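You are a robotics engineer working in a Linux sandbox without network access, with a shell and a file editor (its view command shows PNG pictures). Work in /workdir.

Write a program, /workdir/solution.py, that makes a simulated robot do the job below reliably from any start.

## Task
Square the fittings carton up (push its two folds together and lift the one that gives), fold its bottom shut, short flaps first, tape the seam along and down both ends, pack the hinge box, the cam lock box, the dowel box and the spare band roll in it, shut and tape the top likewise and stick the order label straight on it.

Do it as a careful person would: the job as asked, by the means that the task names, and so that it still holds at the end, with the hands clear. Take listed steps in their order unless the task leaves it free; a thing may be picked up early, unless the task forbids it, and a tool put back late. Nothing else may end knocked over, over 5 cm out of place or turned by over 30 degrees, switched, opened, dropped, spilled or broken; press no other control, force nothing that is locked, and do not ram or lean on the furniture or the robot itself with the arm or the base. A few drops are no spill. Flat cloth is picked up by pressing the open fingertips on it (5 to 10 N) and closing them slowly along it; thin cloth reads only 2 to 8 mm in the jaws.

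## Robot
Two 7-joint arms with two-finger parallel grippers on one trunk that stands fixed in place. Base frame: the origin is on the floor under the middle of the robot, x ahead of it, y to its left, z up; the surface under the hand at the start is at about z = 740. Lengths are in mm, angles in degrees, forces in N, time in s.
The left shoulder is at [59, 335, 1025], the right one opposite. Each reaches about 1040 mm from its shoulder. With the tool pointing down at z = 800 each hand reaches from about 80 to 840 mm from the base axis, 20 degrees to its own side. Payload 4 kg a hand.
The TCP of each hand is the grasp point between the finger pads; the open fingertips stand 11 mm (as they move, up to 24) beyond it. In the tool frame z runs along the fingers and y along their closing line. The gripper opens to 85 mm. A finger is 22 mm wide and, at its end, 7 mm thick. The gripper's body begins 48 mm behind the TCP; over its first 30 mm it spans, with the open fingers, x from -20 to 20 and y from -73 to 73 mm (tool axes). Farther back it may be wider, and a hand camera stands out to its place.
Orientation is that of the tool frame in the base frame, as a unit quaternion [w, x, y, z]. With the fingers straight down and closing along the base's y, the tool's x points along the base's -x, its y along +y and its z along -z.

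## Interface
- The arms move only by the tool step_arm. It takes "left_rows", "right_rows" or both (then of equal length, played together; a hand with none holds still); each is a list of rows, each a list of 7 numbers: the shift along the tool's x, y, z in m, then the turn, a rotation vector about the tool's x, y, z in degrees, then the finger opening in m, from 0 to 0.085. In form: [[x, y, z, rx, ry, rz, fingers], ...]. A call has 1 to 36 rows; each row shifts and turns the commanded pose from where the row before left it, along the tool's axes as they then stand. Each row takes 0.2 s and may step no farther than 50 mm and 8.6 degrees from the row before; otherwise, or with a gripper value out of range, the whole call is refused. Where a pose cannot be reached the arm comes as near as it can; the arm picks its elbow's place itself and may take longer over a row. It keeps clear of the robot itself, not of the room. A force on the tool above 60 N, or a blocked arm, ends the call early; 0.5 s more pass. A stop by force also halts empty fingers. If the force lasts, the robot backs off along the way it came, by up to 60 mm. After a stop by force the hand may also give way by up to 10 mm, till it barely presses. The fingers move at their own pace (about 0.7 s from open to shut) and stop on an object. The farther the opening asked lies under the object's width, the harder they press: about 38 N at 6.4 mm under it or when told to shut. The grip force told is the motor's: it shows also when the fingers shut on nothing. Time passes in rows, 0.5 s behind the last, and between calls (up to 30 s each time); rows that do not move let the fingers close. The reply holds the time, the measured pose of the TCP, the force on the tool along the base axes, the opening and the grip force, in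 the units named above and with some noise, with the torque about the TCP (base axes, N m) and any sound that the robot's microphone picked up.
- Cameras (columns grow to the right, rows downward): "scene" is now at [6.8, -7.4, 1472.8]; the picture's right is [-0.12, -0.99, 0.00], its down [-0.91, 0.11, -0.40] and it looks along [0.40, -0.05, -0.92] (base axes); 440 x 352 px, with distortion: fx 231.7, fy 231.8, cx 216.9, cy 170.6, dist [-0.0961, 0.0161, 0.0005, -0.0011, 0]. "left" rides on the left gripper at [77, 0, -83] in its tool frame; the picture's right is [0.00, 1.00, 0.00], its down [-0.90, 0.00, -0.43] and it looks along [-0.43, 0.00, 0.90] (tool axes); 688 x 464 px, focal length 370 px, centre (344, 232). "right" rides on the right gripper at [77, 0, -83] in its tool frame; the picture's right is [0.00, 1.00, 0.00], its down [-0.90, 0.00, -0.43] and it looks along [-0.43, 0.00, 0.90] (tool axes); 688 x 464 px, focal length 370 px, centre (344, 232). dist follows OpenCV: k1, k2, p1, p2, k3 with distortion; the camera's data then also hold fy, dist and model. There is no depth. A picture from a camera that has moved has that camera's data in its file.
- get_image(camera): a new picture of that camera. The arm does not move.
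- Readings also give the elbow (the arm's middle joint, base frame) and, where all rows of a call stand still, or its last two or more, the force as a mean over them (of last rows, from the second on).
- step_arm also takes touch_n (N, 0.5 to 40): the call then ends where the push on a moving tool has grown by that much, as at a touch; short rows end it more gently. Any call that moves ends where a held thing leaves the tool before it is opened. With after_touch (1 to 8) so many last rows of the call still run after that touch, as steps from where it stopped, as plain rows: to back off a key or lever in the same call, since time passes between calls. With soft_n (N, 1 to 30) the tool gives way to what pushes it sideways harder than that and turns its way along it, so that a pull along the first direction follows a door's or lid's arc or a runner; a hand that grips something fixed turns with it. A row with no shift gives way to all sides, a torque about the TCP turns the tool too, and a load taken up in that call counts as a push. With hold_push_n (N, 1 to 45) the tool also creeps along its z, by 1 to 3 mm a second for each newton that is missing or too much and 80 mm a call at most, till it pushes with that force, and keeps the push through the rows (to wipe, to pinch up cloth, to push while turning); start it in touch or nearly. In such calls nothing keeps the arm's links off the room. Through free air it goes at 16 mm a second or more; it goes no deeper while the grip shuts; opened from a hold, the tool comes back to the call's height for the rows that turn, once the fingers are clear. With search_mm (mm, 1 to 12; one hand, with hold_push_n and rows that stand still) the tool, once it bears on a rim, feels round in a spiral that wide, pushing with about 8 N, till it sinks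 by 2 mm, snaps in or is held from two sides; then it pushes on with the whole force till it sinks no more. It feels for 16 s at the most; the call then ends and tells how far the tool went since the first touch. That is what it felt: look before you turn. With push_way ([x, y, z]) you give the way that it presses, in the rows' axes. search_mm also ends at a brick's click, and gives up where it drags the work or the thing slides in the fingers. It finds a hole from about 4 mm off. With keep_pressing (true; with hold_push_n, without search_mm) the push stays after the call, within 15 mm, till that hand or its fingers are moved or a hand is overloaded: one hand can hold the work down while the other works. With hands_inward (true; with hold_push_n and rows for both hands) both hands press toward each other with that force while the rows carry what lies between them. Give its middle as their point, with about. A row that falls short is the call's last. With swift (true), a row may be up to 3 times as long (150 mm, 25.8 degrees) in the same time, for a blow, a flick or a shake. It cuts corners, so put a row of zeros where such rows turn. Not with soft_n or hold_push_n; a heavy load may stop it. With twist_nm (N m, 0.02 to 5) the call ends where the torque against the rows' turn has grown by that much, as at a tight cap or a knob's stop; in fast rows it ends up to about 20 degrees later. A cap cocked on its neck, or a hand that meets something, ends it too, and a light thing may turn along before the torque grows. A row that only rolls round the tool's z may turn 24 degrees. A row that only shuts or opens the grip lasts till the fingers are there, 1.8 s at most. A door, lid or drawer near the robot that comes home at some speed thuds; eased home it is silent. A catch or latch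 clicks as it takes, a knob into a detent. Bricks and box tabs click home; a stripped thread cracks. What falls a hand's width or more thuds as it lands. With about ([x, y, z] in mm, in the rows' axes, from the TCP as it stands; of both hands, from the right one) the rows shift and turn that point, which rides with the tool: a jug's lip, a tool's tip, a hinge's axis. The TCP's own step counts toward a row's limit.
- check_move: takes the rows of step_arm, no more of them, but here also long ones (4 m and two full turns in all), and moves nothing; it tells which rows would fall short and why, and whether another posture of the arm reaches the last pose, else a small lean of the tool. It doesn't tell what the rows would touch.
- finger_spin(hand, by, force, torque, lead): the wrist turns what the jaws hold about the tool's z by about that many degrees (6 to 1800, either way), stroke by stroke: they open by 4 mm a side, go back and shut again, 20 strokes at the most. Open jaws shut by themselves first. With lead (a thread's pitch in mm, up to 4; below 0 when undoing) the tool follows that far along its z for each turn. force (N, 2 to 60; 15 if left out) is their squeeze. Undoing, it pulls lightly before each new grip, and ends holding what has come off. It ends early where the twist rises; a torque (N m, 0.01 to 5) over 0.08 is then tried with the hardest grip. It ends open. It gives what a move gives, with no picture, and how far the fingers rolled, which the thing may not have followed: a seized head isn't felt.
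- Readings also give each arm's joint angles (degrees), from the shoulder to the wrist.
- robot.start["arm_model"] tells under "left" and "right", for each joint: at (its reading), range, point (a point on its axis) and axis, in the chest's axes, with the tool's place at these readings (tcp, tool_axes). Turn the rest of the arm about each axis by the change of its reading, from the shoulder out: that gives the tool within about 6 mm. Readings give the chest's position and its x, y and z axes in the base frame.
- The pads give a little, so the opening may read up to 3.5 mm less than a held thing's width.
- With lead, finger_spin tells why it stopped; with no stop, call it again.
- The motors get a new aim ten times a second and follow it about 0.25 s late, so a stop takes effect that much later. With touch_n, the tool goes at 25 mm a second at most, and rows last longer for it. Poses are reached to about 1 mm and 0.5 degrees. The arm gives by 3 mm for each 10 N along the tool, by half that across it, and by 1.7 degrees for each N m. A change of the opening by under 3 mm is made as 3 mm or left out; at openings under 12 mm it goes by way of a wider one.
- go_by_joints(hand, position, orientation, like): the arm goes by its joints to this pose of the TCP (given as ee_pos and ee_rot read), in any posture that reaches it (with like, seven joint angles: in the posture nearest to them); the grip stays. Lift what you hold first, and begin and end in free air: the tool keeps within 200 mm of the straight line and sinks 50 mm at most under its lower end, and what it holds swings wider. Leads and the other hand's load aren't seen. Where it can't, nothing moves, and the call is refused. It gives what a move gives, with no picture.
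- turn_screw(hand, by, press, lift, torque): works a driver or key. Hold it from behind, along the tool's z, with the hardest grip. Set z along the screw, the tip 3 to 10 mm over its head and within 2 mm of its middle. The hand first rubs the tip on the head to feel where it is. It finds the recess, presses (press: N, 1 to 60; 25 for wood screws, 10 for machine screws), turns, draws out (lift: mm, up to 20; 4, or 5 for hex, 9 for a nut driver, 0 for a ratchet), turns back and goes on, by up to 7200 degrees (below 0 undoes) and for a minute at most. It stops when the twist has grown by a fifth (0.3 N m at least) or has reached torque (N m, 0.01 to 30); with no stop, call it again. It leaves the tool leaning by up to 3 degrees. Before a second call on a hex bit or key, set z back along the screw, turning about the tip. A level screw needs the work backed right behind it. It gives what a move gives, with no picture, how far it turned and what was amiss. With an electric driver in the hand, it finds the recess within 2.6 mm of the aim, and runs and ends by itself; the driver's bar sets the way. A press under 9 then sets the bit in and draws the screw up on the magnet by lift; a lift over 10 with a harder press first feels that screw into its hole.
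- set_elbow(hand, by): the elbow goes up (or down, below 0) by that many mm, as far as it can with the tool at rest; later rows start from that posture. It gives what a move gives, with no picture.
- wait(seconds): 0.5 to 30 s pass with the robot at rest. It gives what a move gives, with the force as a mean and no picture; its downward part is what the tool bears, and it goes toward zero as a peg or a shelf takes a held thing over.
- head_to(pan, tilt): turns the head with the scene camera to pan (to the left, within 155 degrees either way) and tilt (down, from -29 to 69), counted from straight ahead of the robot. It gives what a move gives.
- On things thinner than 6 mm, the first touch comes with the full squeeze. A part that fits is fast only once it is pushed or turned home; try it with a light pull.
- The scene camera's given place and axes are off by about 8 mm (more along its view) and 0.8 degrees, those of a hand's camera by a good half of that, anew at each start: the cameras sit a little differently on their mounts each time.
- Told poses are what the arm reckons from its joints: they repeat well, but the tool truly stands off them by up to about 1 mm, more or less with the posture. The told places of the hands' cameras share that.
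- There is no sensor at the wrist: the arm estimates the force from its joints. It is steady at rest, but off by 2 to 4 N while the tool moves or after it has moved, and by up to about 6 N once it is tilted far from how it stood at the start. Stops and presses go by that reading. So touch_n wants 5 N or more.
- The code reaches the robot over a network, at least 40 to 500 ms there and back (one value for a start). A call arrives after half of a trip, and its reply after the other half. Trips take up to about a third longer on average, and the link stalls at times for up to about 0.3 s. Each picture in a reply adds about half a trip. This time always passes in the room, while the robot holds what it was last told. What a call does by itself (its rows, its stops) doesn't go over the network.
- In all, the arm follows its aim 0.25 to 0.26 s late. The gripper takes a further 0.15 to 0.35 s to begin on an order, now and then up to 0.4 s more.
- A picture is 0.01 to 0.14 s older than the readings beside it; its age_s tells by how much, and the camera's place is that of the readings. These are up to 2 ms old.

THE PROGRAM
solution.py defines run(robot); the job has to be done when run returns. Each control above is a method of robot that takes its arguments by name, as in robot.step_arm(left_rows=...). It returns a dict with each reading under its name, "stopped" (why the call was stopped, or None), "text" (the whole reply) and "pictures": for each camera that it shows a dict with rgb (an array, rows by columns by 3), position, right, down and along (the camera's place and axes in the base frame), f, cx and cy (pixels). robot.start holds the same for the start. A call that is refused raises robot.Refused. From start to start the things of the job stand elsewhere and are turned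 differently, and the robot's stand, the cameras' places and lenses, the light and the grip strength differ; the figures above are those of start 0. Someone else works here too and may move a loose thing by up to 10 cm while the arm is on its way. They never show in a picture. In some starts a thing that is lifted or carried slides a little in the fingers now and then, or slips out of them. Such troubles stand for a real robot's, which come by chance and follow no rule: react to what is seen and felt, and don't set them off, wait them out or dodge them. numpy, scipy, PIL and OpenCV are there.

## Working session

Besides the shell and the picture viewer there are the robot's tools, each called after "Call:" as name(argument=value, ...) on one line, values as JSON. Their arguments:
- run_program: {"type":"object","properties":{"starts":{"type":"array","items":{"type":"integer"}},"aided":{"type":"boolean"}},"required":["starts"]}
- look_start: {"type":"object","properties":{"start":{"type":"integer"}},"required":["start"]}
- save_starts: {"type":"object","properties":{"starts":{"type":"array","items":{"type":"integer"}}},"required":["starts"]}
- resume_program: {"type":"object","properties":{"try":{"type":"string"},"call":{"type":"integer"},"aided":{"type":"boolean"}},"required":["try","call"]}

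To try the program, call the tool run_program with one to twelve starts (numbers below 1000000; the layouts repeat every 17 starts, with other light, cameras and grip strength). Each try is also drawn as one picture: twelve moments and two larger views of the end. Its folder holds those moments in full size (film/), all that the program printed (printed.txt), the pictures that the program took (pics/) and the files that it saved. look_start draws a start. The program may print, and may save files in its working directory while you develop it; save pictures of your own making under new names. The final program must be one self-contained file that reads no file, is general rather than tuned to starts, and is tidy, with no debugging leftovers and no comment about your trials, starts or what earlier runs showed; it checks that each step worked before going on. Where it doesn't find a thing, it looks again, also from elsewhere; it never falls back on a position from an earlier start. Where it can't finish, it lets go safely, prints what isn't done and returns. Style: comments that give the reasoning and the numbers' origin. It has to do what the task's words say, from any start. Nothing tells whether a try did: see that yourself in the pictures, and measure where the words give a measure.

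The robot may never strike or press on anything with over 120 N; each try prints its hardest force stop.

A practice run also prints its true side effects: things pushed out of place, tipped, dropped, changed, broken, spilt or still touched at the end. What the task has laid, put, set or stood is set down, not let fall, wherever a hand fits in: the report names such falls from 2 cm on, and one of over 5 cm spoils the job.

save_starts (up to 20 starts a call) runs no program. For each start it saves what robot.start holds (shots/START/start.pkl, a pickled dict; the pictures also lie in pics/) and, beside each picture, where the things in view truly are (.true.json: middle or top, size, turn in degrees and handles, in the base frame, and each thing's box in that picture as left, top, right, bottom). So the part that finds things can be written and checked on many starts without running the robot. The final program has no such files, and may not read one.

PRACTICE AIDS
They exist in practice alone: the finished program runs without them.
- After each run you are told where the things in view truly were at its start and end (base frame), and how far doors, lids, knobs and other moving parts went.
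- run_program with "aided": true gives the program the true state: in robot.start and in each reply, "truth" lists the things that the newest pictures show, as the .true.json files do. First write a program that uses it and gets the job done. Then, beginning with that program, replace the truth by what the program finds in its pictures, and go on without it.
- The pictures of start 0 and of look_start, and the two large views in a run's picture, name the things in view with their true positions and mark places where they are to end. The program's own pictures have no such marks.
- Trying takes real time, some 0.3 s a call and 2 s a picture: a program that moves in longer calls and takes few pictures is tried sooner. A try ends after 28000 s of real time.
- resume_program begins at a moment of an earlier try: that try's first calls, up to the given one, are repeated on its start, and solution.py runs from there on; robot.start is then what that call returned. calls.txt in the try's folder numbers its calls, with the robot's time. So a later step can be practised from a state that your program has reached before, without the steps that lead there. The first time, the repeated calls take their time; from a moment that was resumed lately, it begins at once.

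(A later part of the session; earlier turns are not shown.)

View /workdir/v/all.png

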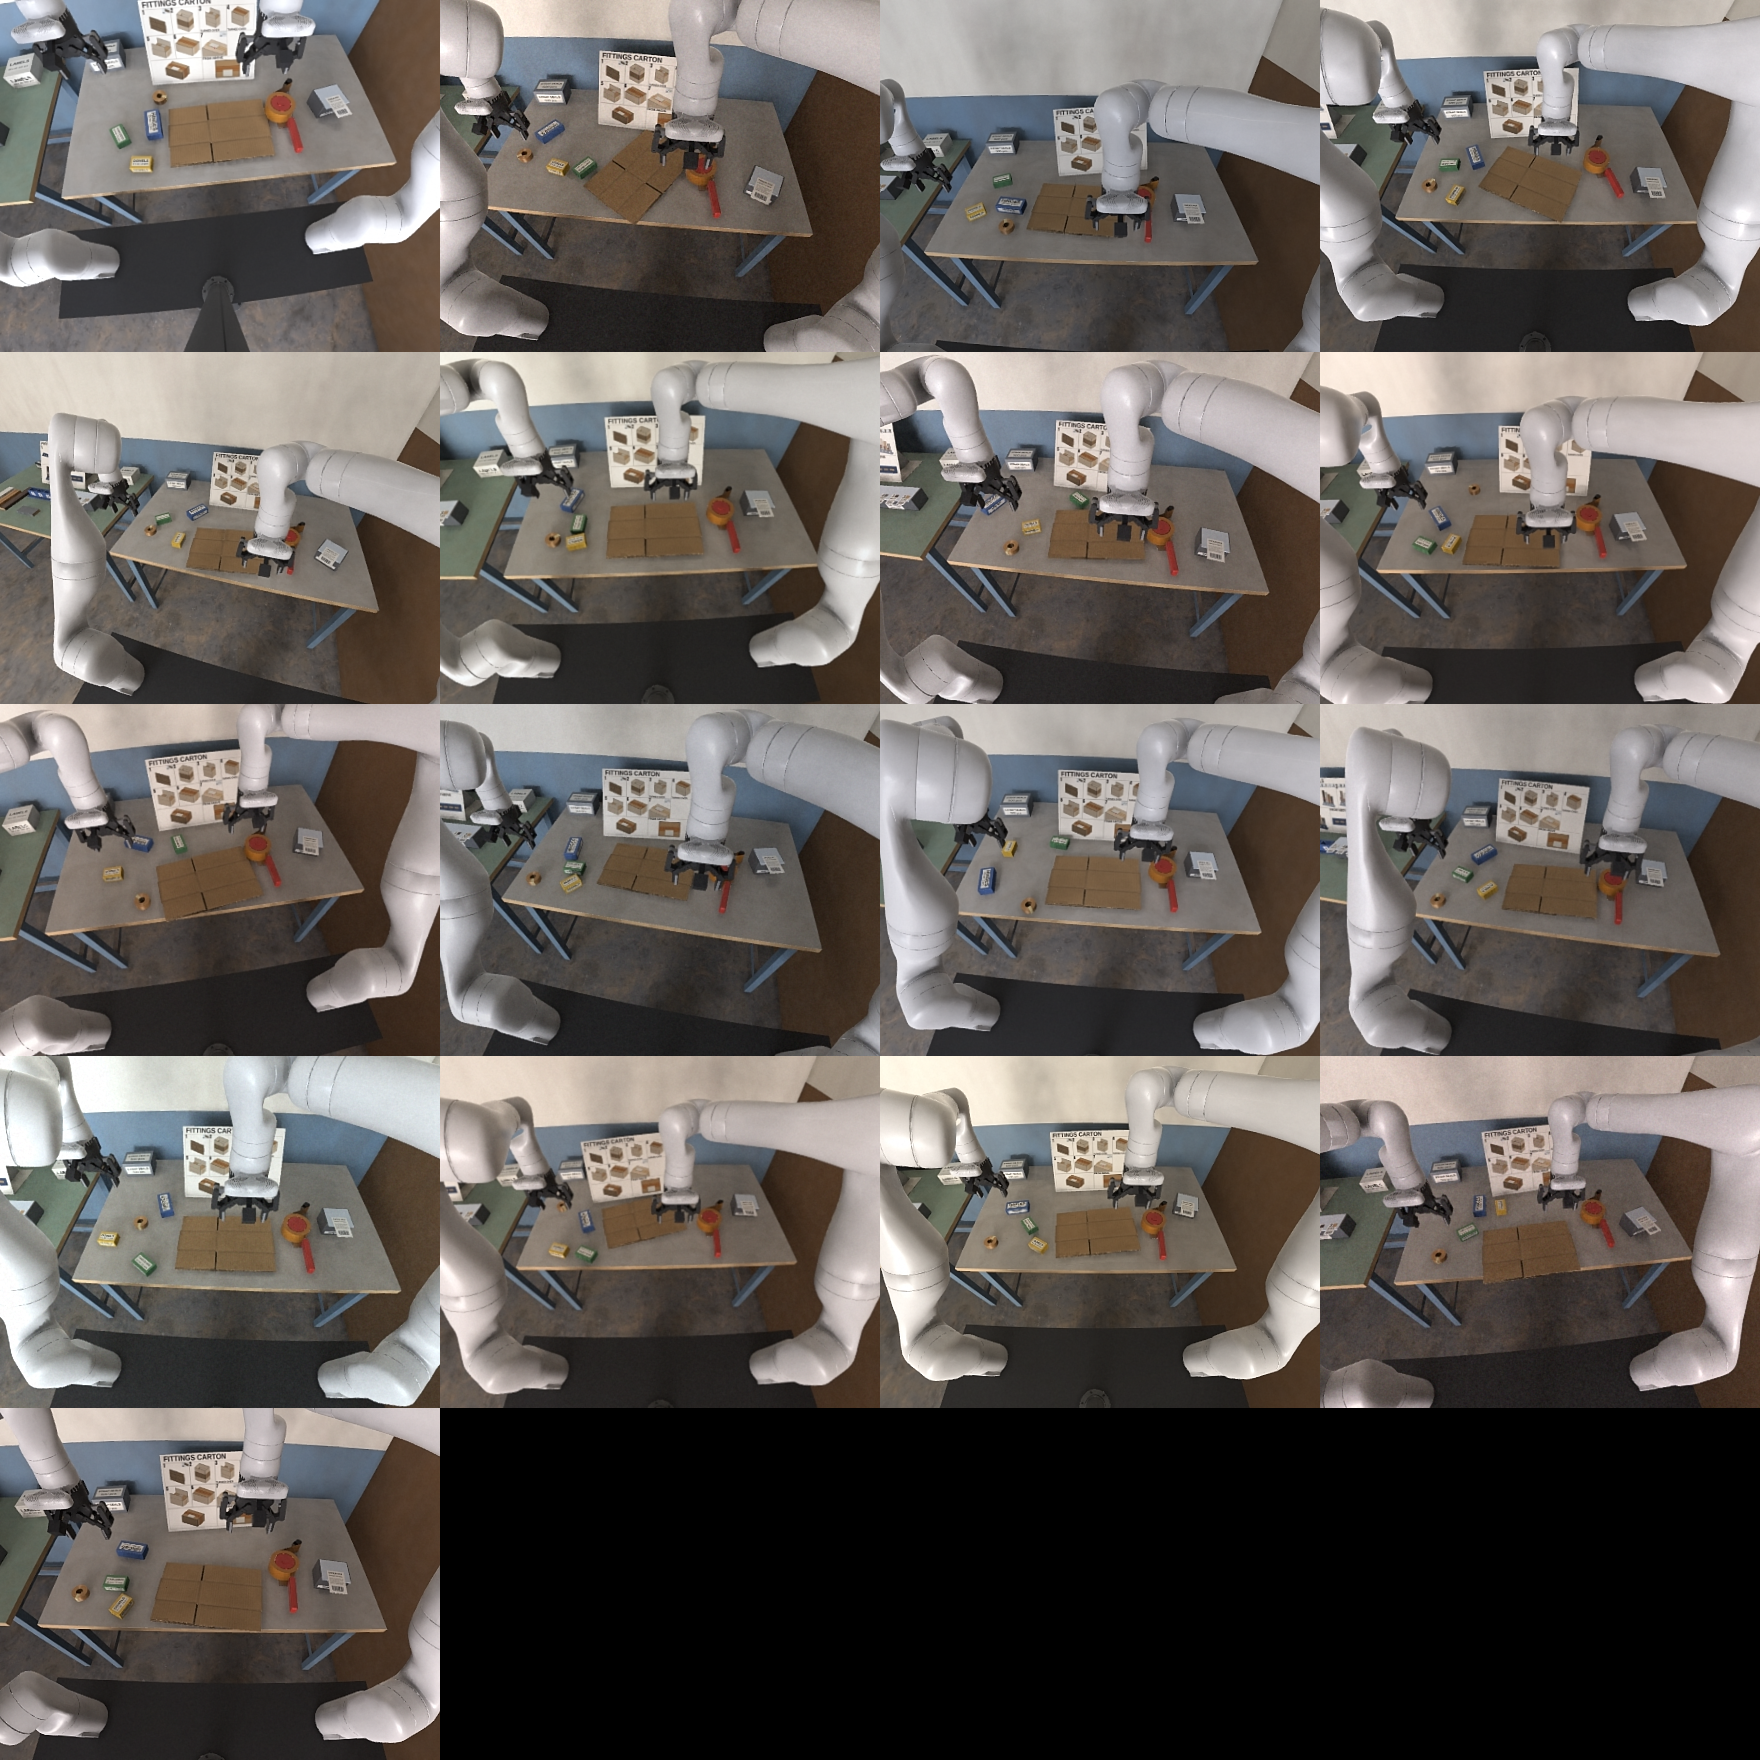

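```bash
cd /workdir; mkdir -p dev; cat > dev/base.py <<'E'
import math
import numpy as np
import cv2
from scipy.spatial.transform import Rotation as Rot

def V(*a): return np.array(a, float)
def unit(v):
    v = np.asarray(v, float); return v / np.linalg.norm(v)
def q2R(q): return Rot.from_quat([q[1], q[2], q[3], q[0]]).as_matrix()
def R2q(R):
    x, y, z, w = Rot.from_matrix(R).as_quat(); return [float(w), float(x), float(y), float(z)]
def rot(axis, deg): return Rot.from_rotvec(unit(axis) * math.radians(deg)).as_matrix()
X, Y, Z = np.eye(3)
def frame(z, y=None, x=None):
    z = unit(z)
    if y is not None:
        y = unit(np.asarray(y, float) - z * (z @ y)); x = np.cross(y, z)
    else:
        x = unit(np.asarray(x, float) - z * (z @ x)); y = np.cross(z, x)
    return np.column_stack([x, y, z])
DOWN = frame(-Z, Y)

class Bot:
    def __init__(s, robot):
        s.r = robot; s.last = robot.start
        s.grip = {h: min(85., s.last[h + '_opening']) for h in ('left', 'right')}
    def p(s, h): return np.array(s.last[h + '_ee_pos'], float)
    def R(s, h): return q2R(s.last[h + '_ee_rot'])
    def F(s, h): return np.array(s.last[h + '_wrist_force'], float)
    def rows(s, h, way, mm=45., deg=8.):
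        p, R, g = s.p(h), s.R(h), s.grip[h]
        out = []
        for w in way:
            p1 = p if w[0] is None else np.asarray(w[0], float)
            R1 = R if len(w) < 2 or w[1] is None else w[1]
            g = g if len(w) < 3 or w[2] is None else w[2]
            rv = Rot.from_matrix(R.T @ R1).as_rotvec()
            n = max(1, math.ceil(np.linalg.norm(p1 - p) / mm), math.ceil(np.degrees(np.linalg.norm(rv)) / deg))
            if len(w) > 3: n = max(n, w[3])
            for i in range(n):
                Ri = R @ Rot.from_rotvec(rv * i / n).as_matrix()
                out.append([*(Ri.T @ (p1 - p) / n / 1000), *np.degrees(rv / n), g / 1000])
            p, R = p1, R1
        s.grip[h] = g
        return [[float(v) for v in r] for r in out]
    def go(s, h, p=None, R=None, g=None, mm=45., deg=8., **kw):
        rows = s.rows(h, [(p, R, g)], mm, deg)
        for i in range(0, len(rows), 36):
            s.last = s.r.step_arm(**{h + '_rows': rows[i:i + 36]}, **kw)
            if s.last['stopped']:
                print('stopped', s.last['stopped']); break
        return s.last
    def pic(s, cam):
        r = s.r.get_image(camera=cam)
        return r['pictures'][cam]
CAMP = V(77, 0, -83)
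CAMR = np.column_stack([V(0, 1, 0), unit(V(-.9025, 0, -.4307)), unit(V(-.4307, 0, .9025))])
def cam_pose(eye, at, right):
    a = unit(np.asarray(at, float) - eye); r = unit(right - a * (a @ right))
    R = np.column_stack([r, np.cross(a, r), a]) @ CAMR.T
    return eye - R @ CAMP, R
E
cat > dev/e1.py <<'E'
def run(robot):
    b = Bot(robot)
    print([m for m in dir(robot) if not m.startswith('_')])
    def look(h, eye, at, right=Y):
        p, R = cam_pose(V(*eye), V(*at), right)
        r = b.go(h, p, R)
        print(h, 'want', p.round(), 'got', b.p(h), list(r['pictures']), r['time_s'])
        b.pic(h)
    r = b.go('left', b.p('left') + V(0, 150, 0))
    print(r['text'])
    print(r.keys())
    look('right', (560, -20, 1010), (800, -20, 900))
    look('right', (620, -100, 980), (800, -100, 930))
    look('right', (620, 60, 980), (800, 60, 930))
    look('right', (590, 60, 920), (770, 60, 820))
    look('right', (590, -100, 920), (770, -100, 820))
    look('right', (450, -309, 1050), (520, -309, 760))
    look('right', (560, -309, 950), (600, -309, 760))
    look('right', (380, -499, 980), (491, -499, 815))
    look('right', (450, -60, 1100), (473, -60, 740))
E
cat dev/base.py dev/e1.py > solution.py
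```

```text
(no output)
```

Call:
run_program(starts=[0], aided=true)

```text
start 0: the program ran to its end; ended at 27 s after 19 calls; force stops 0; side effects: none; picture: runs/002_start0/film.png
truly, at the start (base frame, mm): fittings carton middle [473.0, 12.0, 742.0], turned -90.0 degrees; hinge box middle [522.0, 175.0, 757.0], turned -174.0 degrees; fittings carton inside top [431.0, 11.0, 818.0], turned -90.0 degrees; cam lock box middle [489.0, 298.0, 755.0], turned -155.0 degrees; dowel box middle [366.0, 214.0, 756.0], turned -96.0 degrees; spare band roll middle [653.0, 152.0, 751.0], turned -107.0 degrees; order label middle [491.0, -499.0, 815.0], turned -77.0 degrees; fittings carton back bottom flap middle [388.0, -139.0, 751.0], turned to 0.0 degrees (shut 90.0, open 0.0); fittings carton back wall middle [474.0, -138.0, 751.0], turned to 178.0 degrees (shut 90.0, open 0.0); red tape gun middle [502.0, -309.0, 769.0], turned 0.0 degrees; fittings carton back top flap middle [561.0, -137.0, 751.0], turned to 0.0 degrees (shut 90.0, open 0.0); fittings carton front bottom flap middle [387.0, 11.0, 742.0], turned to 0.0 degrees (shut 90.0, open 0.0); fittings carton left bottom flap middle [391.0, 46.0, 748.0], turned to 0.0 degrees (shut 90.0, open 0.0); fittings carton left wall middle [473.0, 47.0, 748.0], turned to 2.0 degrees (shut 90.0, open 0.0); fittings carton front top flap middle [560.0, 12.0, 742.0], turned to 0.0 degrees (shut 90.0, open 0.0); fittings carton left top flap middle [556.0, 47.0, 748.0], turned to 0.0 degrees (shut 90.0, open 0.0)
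truly, at the end (base frame, mm): fittings carton middle [473.0, 12.0, 742.0], turned -90.0 degrees; hinge box middle [522.0, 175.0, 757.0], turned -174.0 degrees; fittings carton inside top [431.0, 11.0, 818.0], turned -90.0 degrees; cam lock box middle [489.0, 298.0, 755.0], turned -155.0 degrees; dowel box middle [366.0, 214.0, 756.0], turned -96.0 degrees; spare band roll middle [653.0, 152.0, 751.0], turned -107.0 degrees; order label middle [491.0, -499.0, 815.0], turned -77.0 degrees; fittings carton back wall middle [474.0, -138.0, 751.0], turned to 178.0 degrees (shut 90.0, open 0.0); fittings carton back top flap middle [561.0, -137.0, 751.0], turned to 0.0 degrees (shut 90.0, open 0.0); fittings carton left wall middle [473.0, 47.0, 748.0], turned to 2.0 degrees (shut 90.0, open 0.0); fittings carton front top flap middle [560.0, 12.0, 742.0], turned to 0.0 degrees (shut 90.0, open 0.0); fittings carton back bottom flap middle [388.0, -139.0, 751.0], turned to 0.0 degrees (shut 90.0, open 0.0); fittings carton left top flap middle [556.0, 47.0, 748.0], turned to 0.0 degrees (shut 90.0, open 0.0); fittings carton front bottom flap middle [387.0, 11.0, 742.0], turned to 0.0 degrees (shut 90.0, open 0.0); fittings carton left bottom flap middle [391.0, 46.0, 748.0], turned to 0.0 degrees (shut 90.0, open 0.0); red tape gun middle [502.0, -309.0, 769.0], turned 0.0 degrees
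truly, parts that move: fittings carton back bottom flap turns from 90 (shut) to 0 (open) degrees: 0 at the start, 0 to 0 on the way, 0 at the end; fittings carton back wall turns from 90 (shut) to 0 (open) degrees: 178 at the start, 178 to 178 on the way, 178 at the end; fittings carton back top flap turns from 90 (shut) to 0 (open) degrees: 0 at the start, 0 to 0 on the way, 0 at the end; fittings carton front bottom flap turns from 90 (shut) to 0 (open) degrees: 0 at the start, 0 to 0 on the way, 0 at the end; fittings carton left bottom flap turns from 90 (shut) to 0 (open) degrees: 0 at the start, 0 to 0 on the way, 0 at the end; fittings carton left wall turns from 90 (shut) to 0 (open) degrees: 2 at the start, 2 to 2 on the way, 2 at the end; fittings carton front top flap turns from 90 (shut) to 0 (open) degrees: 0 at the start, 0 to 0 on the way, 0 at the end; fittings carton left top flap turns from 90 (shut) to 0 (open) degrees: 0 at the start, 0 to 0 on the way, 0 at the end
['Refused', 'start']
time_s: 2.3
left_ee_pos: [474.1, 413.3, 1072.5]
left_ee_rot: [0.0, 0.001, 1.0, 0.0]
left_wrist_force: [1.2, 0.4, 1.2]
left_wrist_torque: [-0.23, 0.0, -0.07]
left_opening: 85.3
left_grip_force: 0.0
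left_joint angles: [-45.5, 22.3, -50.6, 82.2, 17.2, 83.6, 175.2]
left_elbow: [162.7, 446.0, 1416.0]
right_ee_pos: [427.8, -168.7, 1068.2]
right_ee_rot: [0.0, 0.001, 1.0, 0.0]
right_wrist_force: [-1.1, 0.3, -0.8]
right_wrist_torque: [0.04, -0.11, -0.11]
right_opening: 85.3
right_grip_force: 0.0
right_joint angles: [-9.6, 17.8, -45.3, 86.8, 12.7, 80.7, 143.6]
right_elbow: [181.1, -358.1, 1427.0]
left joints allow a turn about the tool's z of: [40.0, -360.0]
chest position: [0.0, 0.0, 1024.9]
chest axes: [[1.0, 0.0, 0.0], [0.0, 1.0, 0.0], [0.0, 0.0, 1.0]]
head pan, tilt: [-6.7, 66.3]
dict_keys(['stopped', 'text', 'time_s', 'left_ee_pos', 'left_ee_rot', 'left_wrist_force', 'left_wrist_torque', 'left_opening', 'left_grip_force', 'left_joint angles', 'left_elbow', 'right_ee_pos', 'right_ee_rot', 'right_wrist_force', 'right_wrist_torque', 'right_opening', 'right_grip_force', 'right_joint angles', 'right_elbow', "left joints allow a turn about the tool's z of", 'chest position', 'chest axes', 'head pan, tilt', 'truth', 'pictures'])
right want [672. -20. 996.] got [671.8 -19.1 994.9] [] 4.7
right want [ 733. -100.  984.] got [ 733.8 -100.   983.8] [] 6.7
right want [733.  60. 984.] got [734.1  58.9 982.3] [] 8.9
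right want [701.  60. 897.] got [699.8  61.6 897.3] [] 11.2
right want [ 701. -100.  897.] got [ 700.3 -100.6  897.9] [] 13.3
right want [ 508. -309.  953.] got [ 508.8 -308.9  955.1] [] 16.4
right want [ 615. -309.  851.] got [ 615.3 -309.1  849.7] [] 18.9
right want [ 468. -499.  909.] got [ 469.1 -499.1  908.5] [] 22.3
right want [491. -60. 994.] got [490.9 -61.5 998.4] [] 26.6
```

```bash
cd /workdir; ls -R runs/002_start0 | head -80; cat runs/002_start0/calls.txt | cut -c1-200
```

```text
runs/002_start0:
calls.txt
film
film.png
pics
printed.txt
solution.py

runs/002_start0/film:
00_0s.png
01_0s.png
02_5s.png
03_5s.png
04_11s.png
05_11s.png
06_16s.png
07_16s.png
08_22s.png
09_22s.png
10_27s.png
11_27s.png

runs/002_start0/pics:
000_left.json
000_left.png
000_right.json
000_right.png
000_scene.json
000_scene.png
003_right.json
003_right.png
006_right.json
006_right.png
008_right.json
008_right.png
011_right.json
011_right.png
013_right.json
013_right.png
016_right.json
016_right.png
018_right.json
018_right.png
021_right.json
021_right.png
023_right.json
023_right.png
1 2.3 s step_arm
2 4.7 s step_arm
3 5.0 s get_image
4 6.7 s step_arm
5 7.1 s get_image
6 8.9 s step_arm
7 9.3 s get_image
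8 11.2 s step_arm
9 11.6 s get_image
10 13.3 s step_arm
11 13.7 s get_image
12 16.4 s step_arm
13 16.9 s get_image
14 18.9 s step_arm
15 19.3 s get_image
16 22.3 s step_arm
17 22.8 s get_image
18 26.6 s step_arm
19 27.0 s get_image
```

View /workdir/runs/002_start0/film.png

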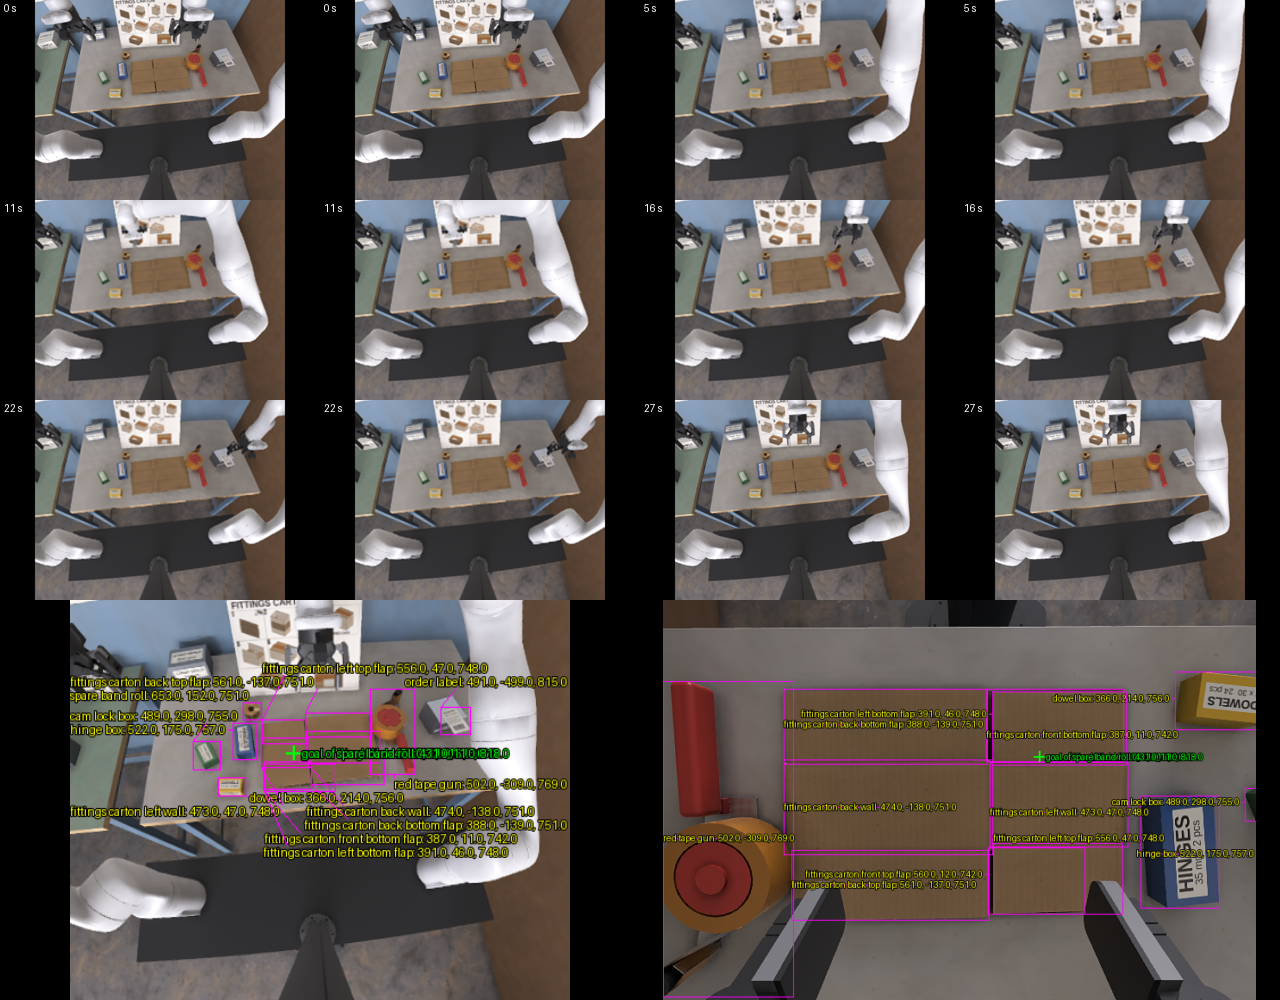

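```bash
cd /workdir; cat > m.py <<'E'
#!/usr/bin/env python3
# montage: m.py out cols scale [r] files...
import sys
from PIL import Image, ImageDraw
out,cols,sc=sys.argv[1],int(sys.argv[2]),float(sys.argv[3])
fs=sys.argv[4:]; r=False
if fs[0]=='r': r=True; fs=fs[1:]
ims=[Image.open(f).convert('RGB') for f in fs]
if r: ims=[i.rotate(180) if 'scene' not in f else i for i,f in zip(ims,fs)]
w=int(max(i.width for i in ims)*sc); h=int(max(i.height for i in ims)*sc)
W=Image.new('RGB',(w*min(cols,len(ims)),h*((len(ims)+cols-1)//cols)))
for k,(i,f) in enumerate(zip(ims,fs)):
    s=min(w/i.width,h/i.height)
    j=i.resize((int(i.width*s),int(i.height*s)),Image.LANCZOS)
    ImageDraw.Draw(j).text((3,3),f.split('/')[-1][:-4] if cols<9 else '',fill=(255,255,0))
    W.paste(j,(w*(k%cols),h*(k//cols)))
W.save('/workdir/v/'+out+'.png')
E
chmod +x m.py; P=runs/002_start0/pics; ./m.py a 2 1.2 r $P/006_right.png $P/008_right.png $P/011_right.png $P/013_right.png; ./m.py b 1 2 r $P/003_right.png;  ./m.py c 2 1.2 r $P/016_right.png $P/018_right.png $P/021_right.png $P/023_right.png
```

```text
(no output)
```

View /workdir/v/a.png

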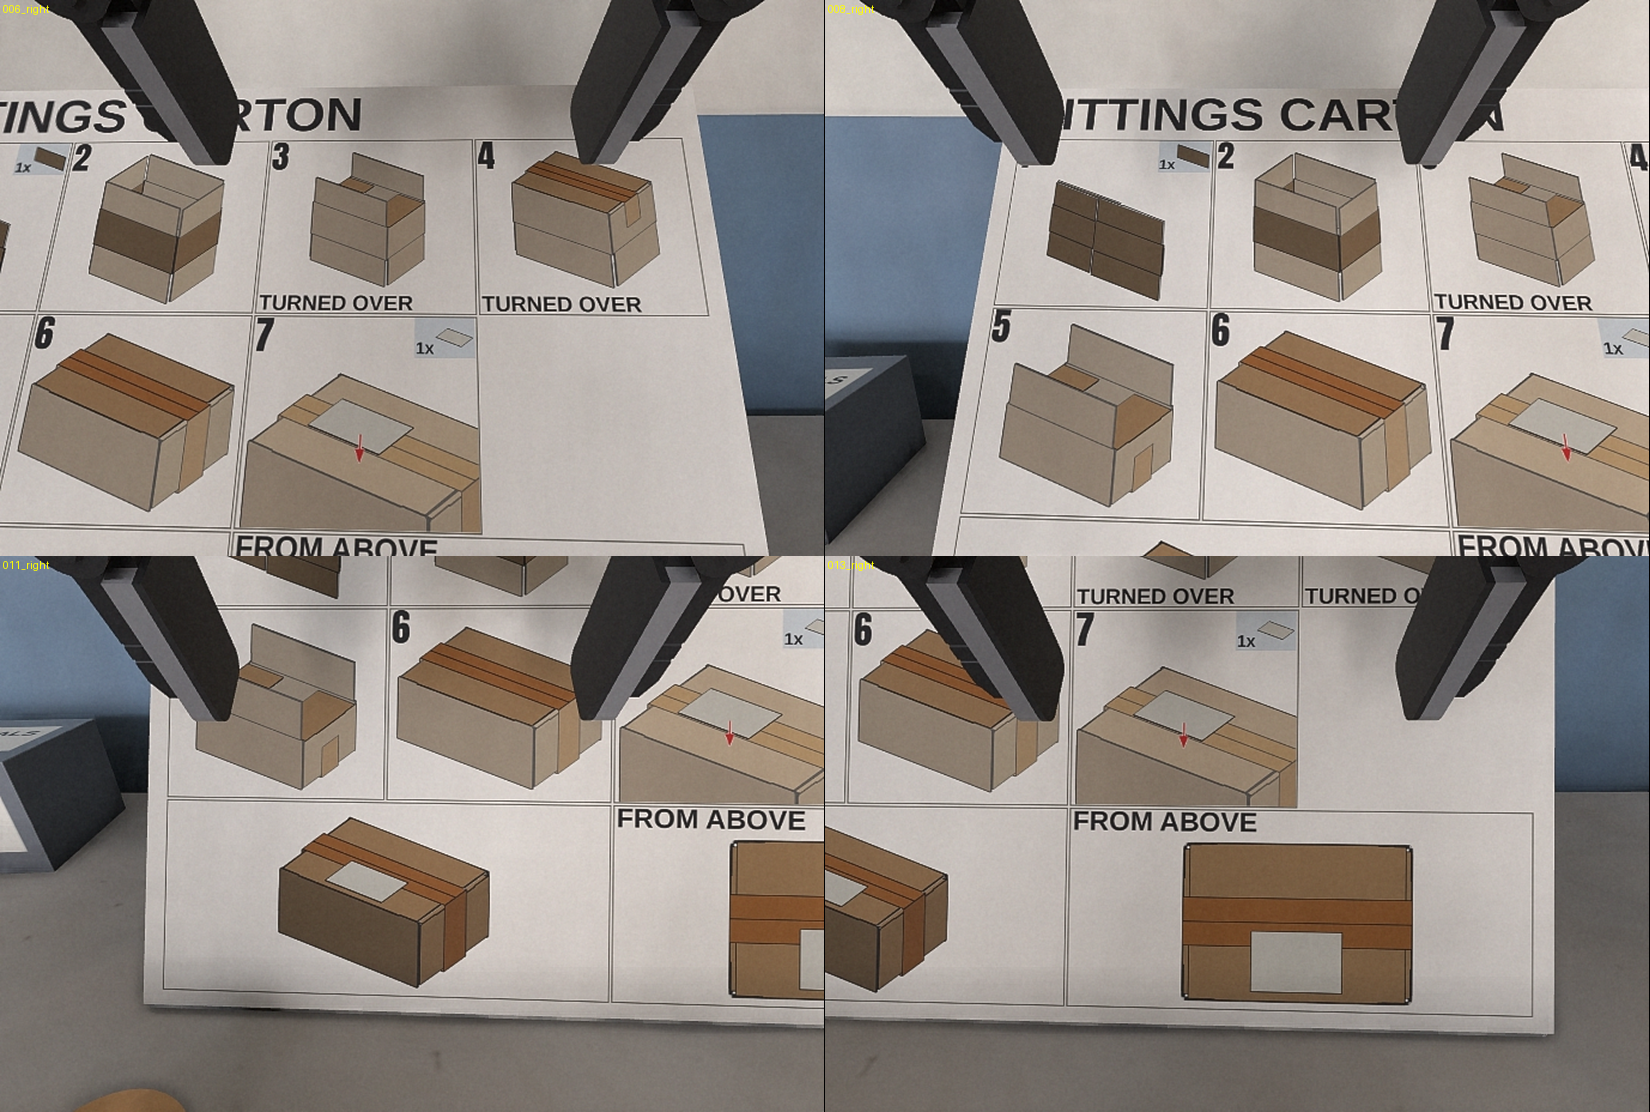

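View /workdir/v/b.png

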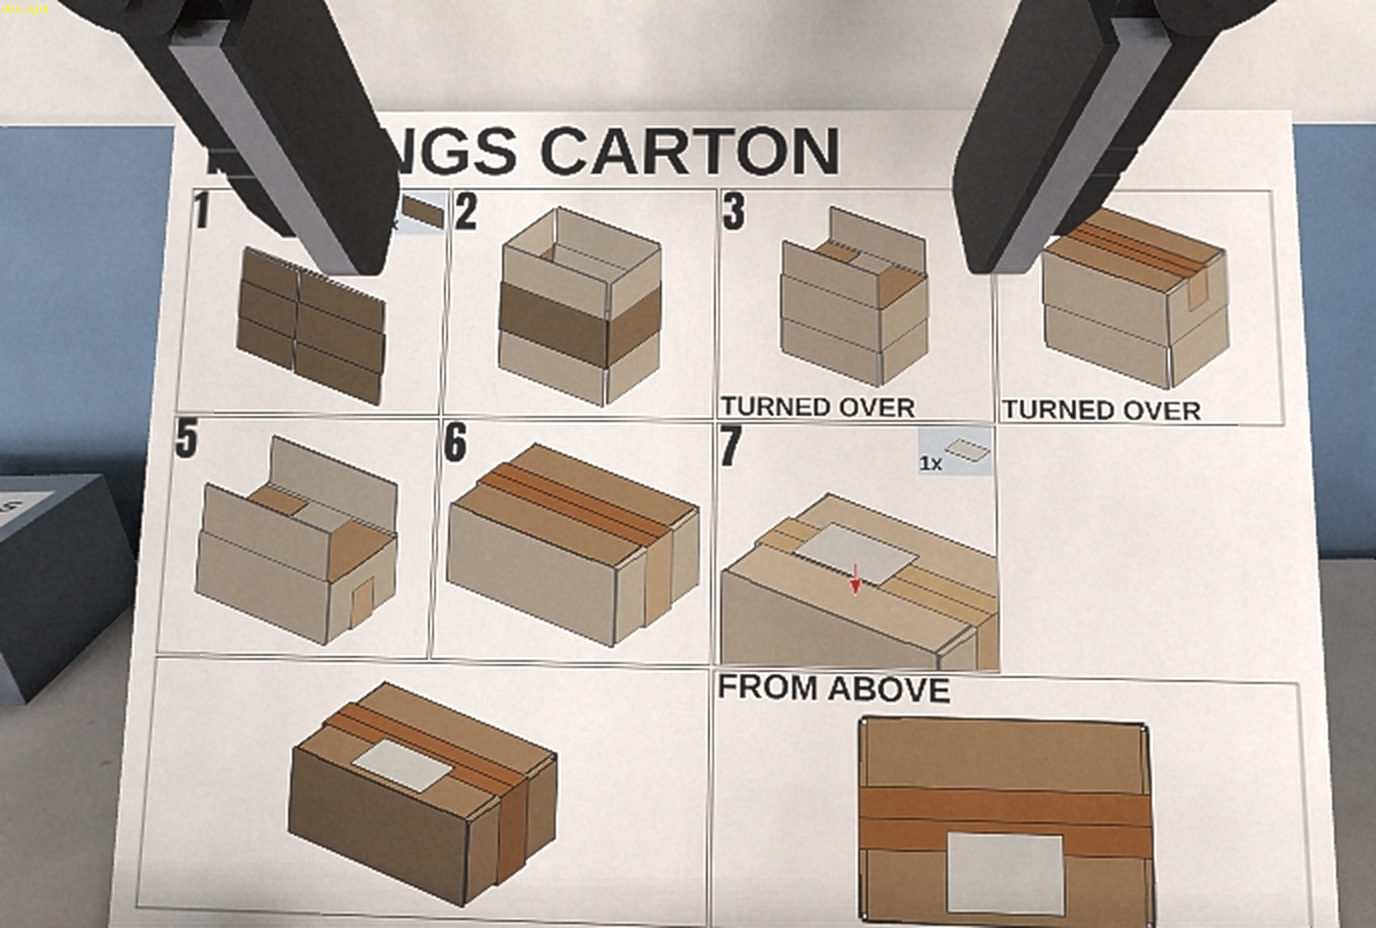

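View /workdir/v/c.png

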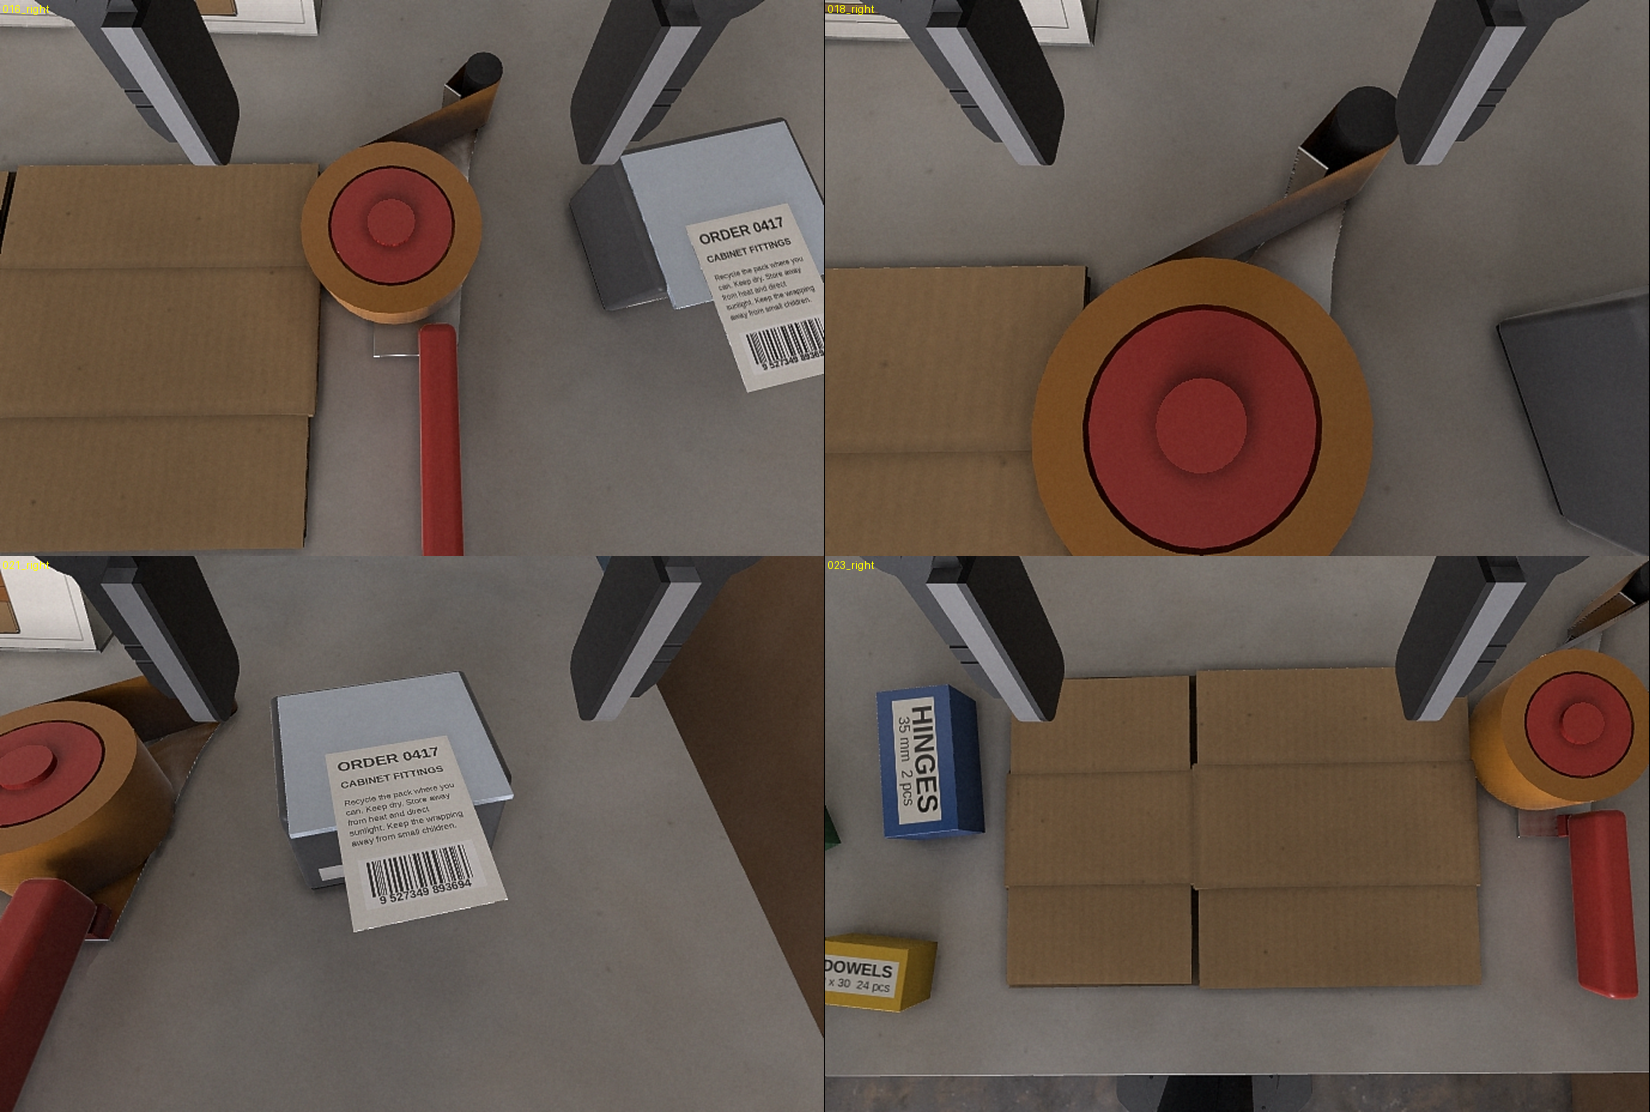

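```bash
cd /workdir; cat > dev/e1.py <<'E'
def run(robot):
    b = Bot(robot)
    def look(h, eye, at, right=Y):
        p, R = cam_pose(V(*eye), V(*at), right)
        b.go(h, V(*b.p(h)[:2], max(b.p(h)[2],950)))
        b.go(h, V(*p[:2], max(p[2],950)), R)
        r = b.go(h, p, R)
        r = b.go(h, p, R)
        print(h, 'want', p.round(), 'got', b.p(h), list(r['pictures']), r['time_s'])
        b.pic(h)
    r = b.go('left', b.p('left') + V(0, 150, 0))
    look('right', (630, -340, 940), (630, -340, 760))
    look('right', (470, -320, 960), (470, -320, 760))
    look('right', (540, -320, 1040), (540, -320, 760))
    look('right', (640, -230, 900), (630, -340, 770), X)
    look('right', (640, -430, 900), (630, -340, 770), -X)
    look('right', (700, -300, 900), (630, -340, 770), Y)
    look('right', (700, -400, 900), (630, -340, 770), unit(V(-1,-1,0)))
    look('right', (450, -180, 900), (470, -320, 770), X)
E
cat dev/base.py dev/e1.py > solution.py
```

```text
(no output)
```

Call:
run_program(starts=[0])

```text
start 0: the program ran to its end; ended at 66 s after 41 calls; force stops 0; side effects: none; picture: runs/003_start0/film.png
truly, at the start (base frame, mm): fittings carton middle [473.0, 12.0, 742.0], turned -90.0 degrees; hinge box middle [522.0, 175.0, 757.0], turned -174.0 degrees; fittings carton inside top [431.0, 11.0, 818.0], turned -90.0 degrees; cam lock box middle [489.0, 298.0, 755.0], turned -155.0 degrees; dowel box middle [366.0, 214.0, 756.0], turned -96.0 degrees; spare band roll middle [653.0, 152.0, 751.0], turned -107.0 degrees; order label middle [491.0, -499.0, 815.0], turned -77.0 degrees; fittings carton back bottom flap middle [388.0, -139.0, 751.0], turned to 0.0 degrees (shut 90.0, open 0.0); fittings carton back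 wall middle [474.0, -138.0, 751.0], turned to 178.0 degrees (shut 90.0, open 0.0); red tape gun middle [502.0, -309.0, 769.0], turned 0.0 degrees; fittings carton back top flap middle [561.0, -137.0, 751.0], turned to 0.0 degrees (shut 90.0, open 0.0); fittings carton front bottom flap middle [387.0, 11.0, 742.0], turned to 0.0 degrees (shut 90.0, open 0.0); fittings carton left bottom flap middle [391.0, 46.0, 748.0], turned to 0.0 degrees (shut 90.0, open 0.0); fittings carton left wall middle [473.0, 47.0, 748.0], turned to 2.0 degrees (shut 90.0, open 0.0); fittings carton front top flap middle [560.0, 12.0, 742.0], turned to 0.0 degrees (shut 90.0, open 0.0); fittings carton left top flap middle [556.0, 47.0, 748.0], turned to 0.0 degrees (shut 90.0, open 0.0)
truly, at the end (base frame, mm): fittings carton middle [473.0, 12.0, 742.0], turned -90.0 degrees; hinge box middle [522.0, 175.0, 757.0], turned -174.0 degrees; fittings carton inside top [431.0, 11.0, 818.0], turned -90.0 degrees; cam lock box middle [489.0, 298.0, 755.0], turned -155.0 degrees; dowel box middle [366.0, 214.0, 756.0], turned -96.0 degrees; spare band roll middle [653.0, 152.0, 751.0], turned -107.0 degrees; order label middle [491.0, -499.0, 815.0], turned -77.0 degrees; red tape gun middle [502.0, -309.0, 769.0], turned 0.0 degrees; fittings carton back wall middle [474.0, -138.0, 751.0], turned to 178.0 degrees (shut 90.0, open 0.0); fittings carton back bottom flap middle [388.0, -139.0, 751.0], turned to 0.0 degrees (shut 90.0, open 0.0); fittings carton back top flap middle [561.0, -137.0, 751.0], turned to 0.0 degrees (shut 90.0, open 0.0); order label dispenser middle [541.0, -488.0, 777.0], turned -77.0 degrees; fittings carton front bottom flap middle [387.0, 11.0, 742.0], turned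 to 0.0 degrees (shut 90.0, open 0.0); fittings carton front top flap middle [560.0, 12.0, 742.0], turned to 0.0 degrees (shut 90.0, open 0.0); fittings carton left wall middle [473.0, 47.0, 748.0], turned to 2.0 degrees (shut 90.0, open 0.0); fittings carton left bottom flap middle [391.0, 46.0, 748.0], turned to 0.0 degrees (shut 90.0, open 0.0)
truly, parts that move: fittings carton back bottom flap turns from 90 (shut) to 0 (open) degrees: 0 at the start, 0 to 0 on the way, 0 at the end; fittings carton back wall turns from 90 (shut) to 0 (open) degrees: 178 at the start, 178 to 178 on the way, 178 at the end; fittings carton back top flap turns from 90 (shut) to 0 (open) degrees: 0 at the start, 0 to 0 on the way, 0 at the end; fittings carton front bottom flap turns from 90 (shut) to 0 (open) degrees: 0 at the start, 0 to 0 on the way, 0 at the end; fittings carton left bottom flap turns from 90 (shut) to 0 (open) degrees: 0 at the start, 0 to 0 on the way, 0 at the end; fittings carton left wall turns from 90 (shut) to 0 (open) degrees: 2 at the start, 2 to 2 on the way, 2 at the end; fittings carton front top flap turns from 90 (shut) to 0 (open) degrees: 0 at the start, 0 to 0 on the way, 0 at the end; fittings carton left top flap turns from 90 (shut) to 0 (open) degrees: 0 at the start, 0 to 0 on the way, 0 at the end
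right want [ 664. -340.  832.] got [ 655.5 -335.3  853.4] [] 9.0
right want [ 504. -320.  852.] got [ 504.  -320.4  852.6] [] 15.3
right want [ 574. -320.  932.] got [ 574.2 -320.8  931.5] [] 20.9
right want [ 634. -325.  839.] got [ 634.  -325.8  839.9] [] 28.7
right want [ 633. -341.  831.] got [ 633.1 -340.3  830.4] [] 39.3
right want [ 680. -328.  792.] got [ 654.1 -335.6  933.7] [] 46.8
right want [ 633. -340.  831.] got [ 633.2 -339.8  831.2] [] 54.6
right want [ 461. -282.  852.] got [ 461.1 -281.5  851.5] [] 65.4
```

```bash
cd /workdir; P=runs/003_start0/pics; ./m.py a 2 1.2 r $(ls $P/*right.png | sed -n 2,5p); ./m.py b 2 1.2 r $(ls $P/*right.png | sed -n 6,9p)
```

```text
(no output)
```

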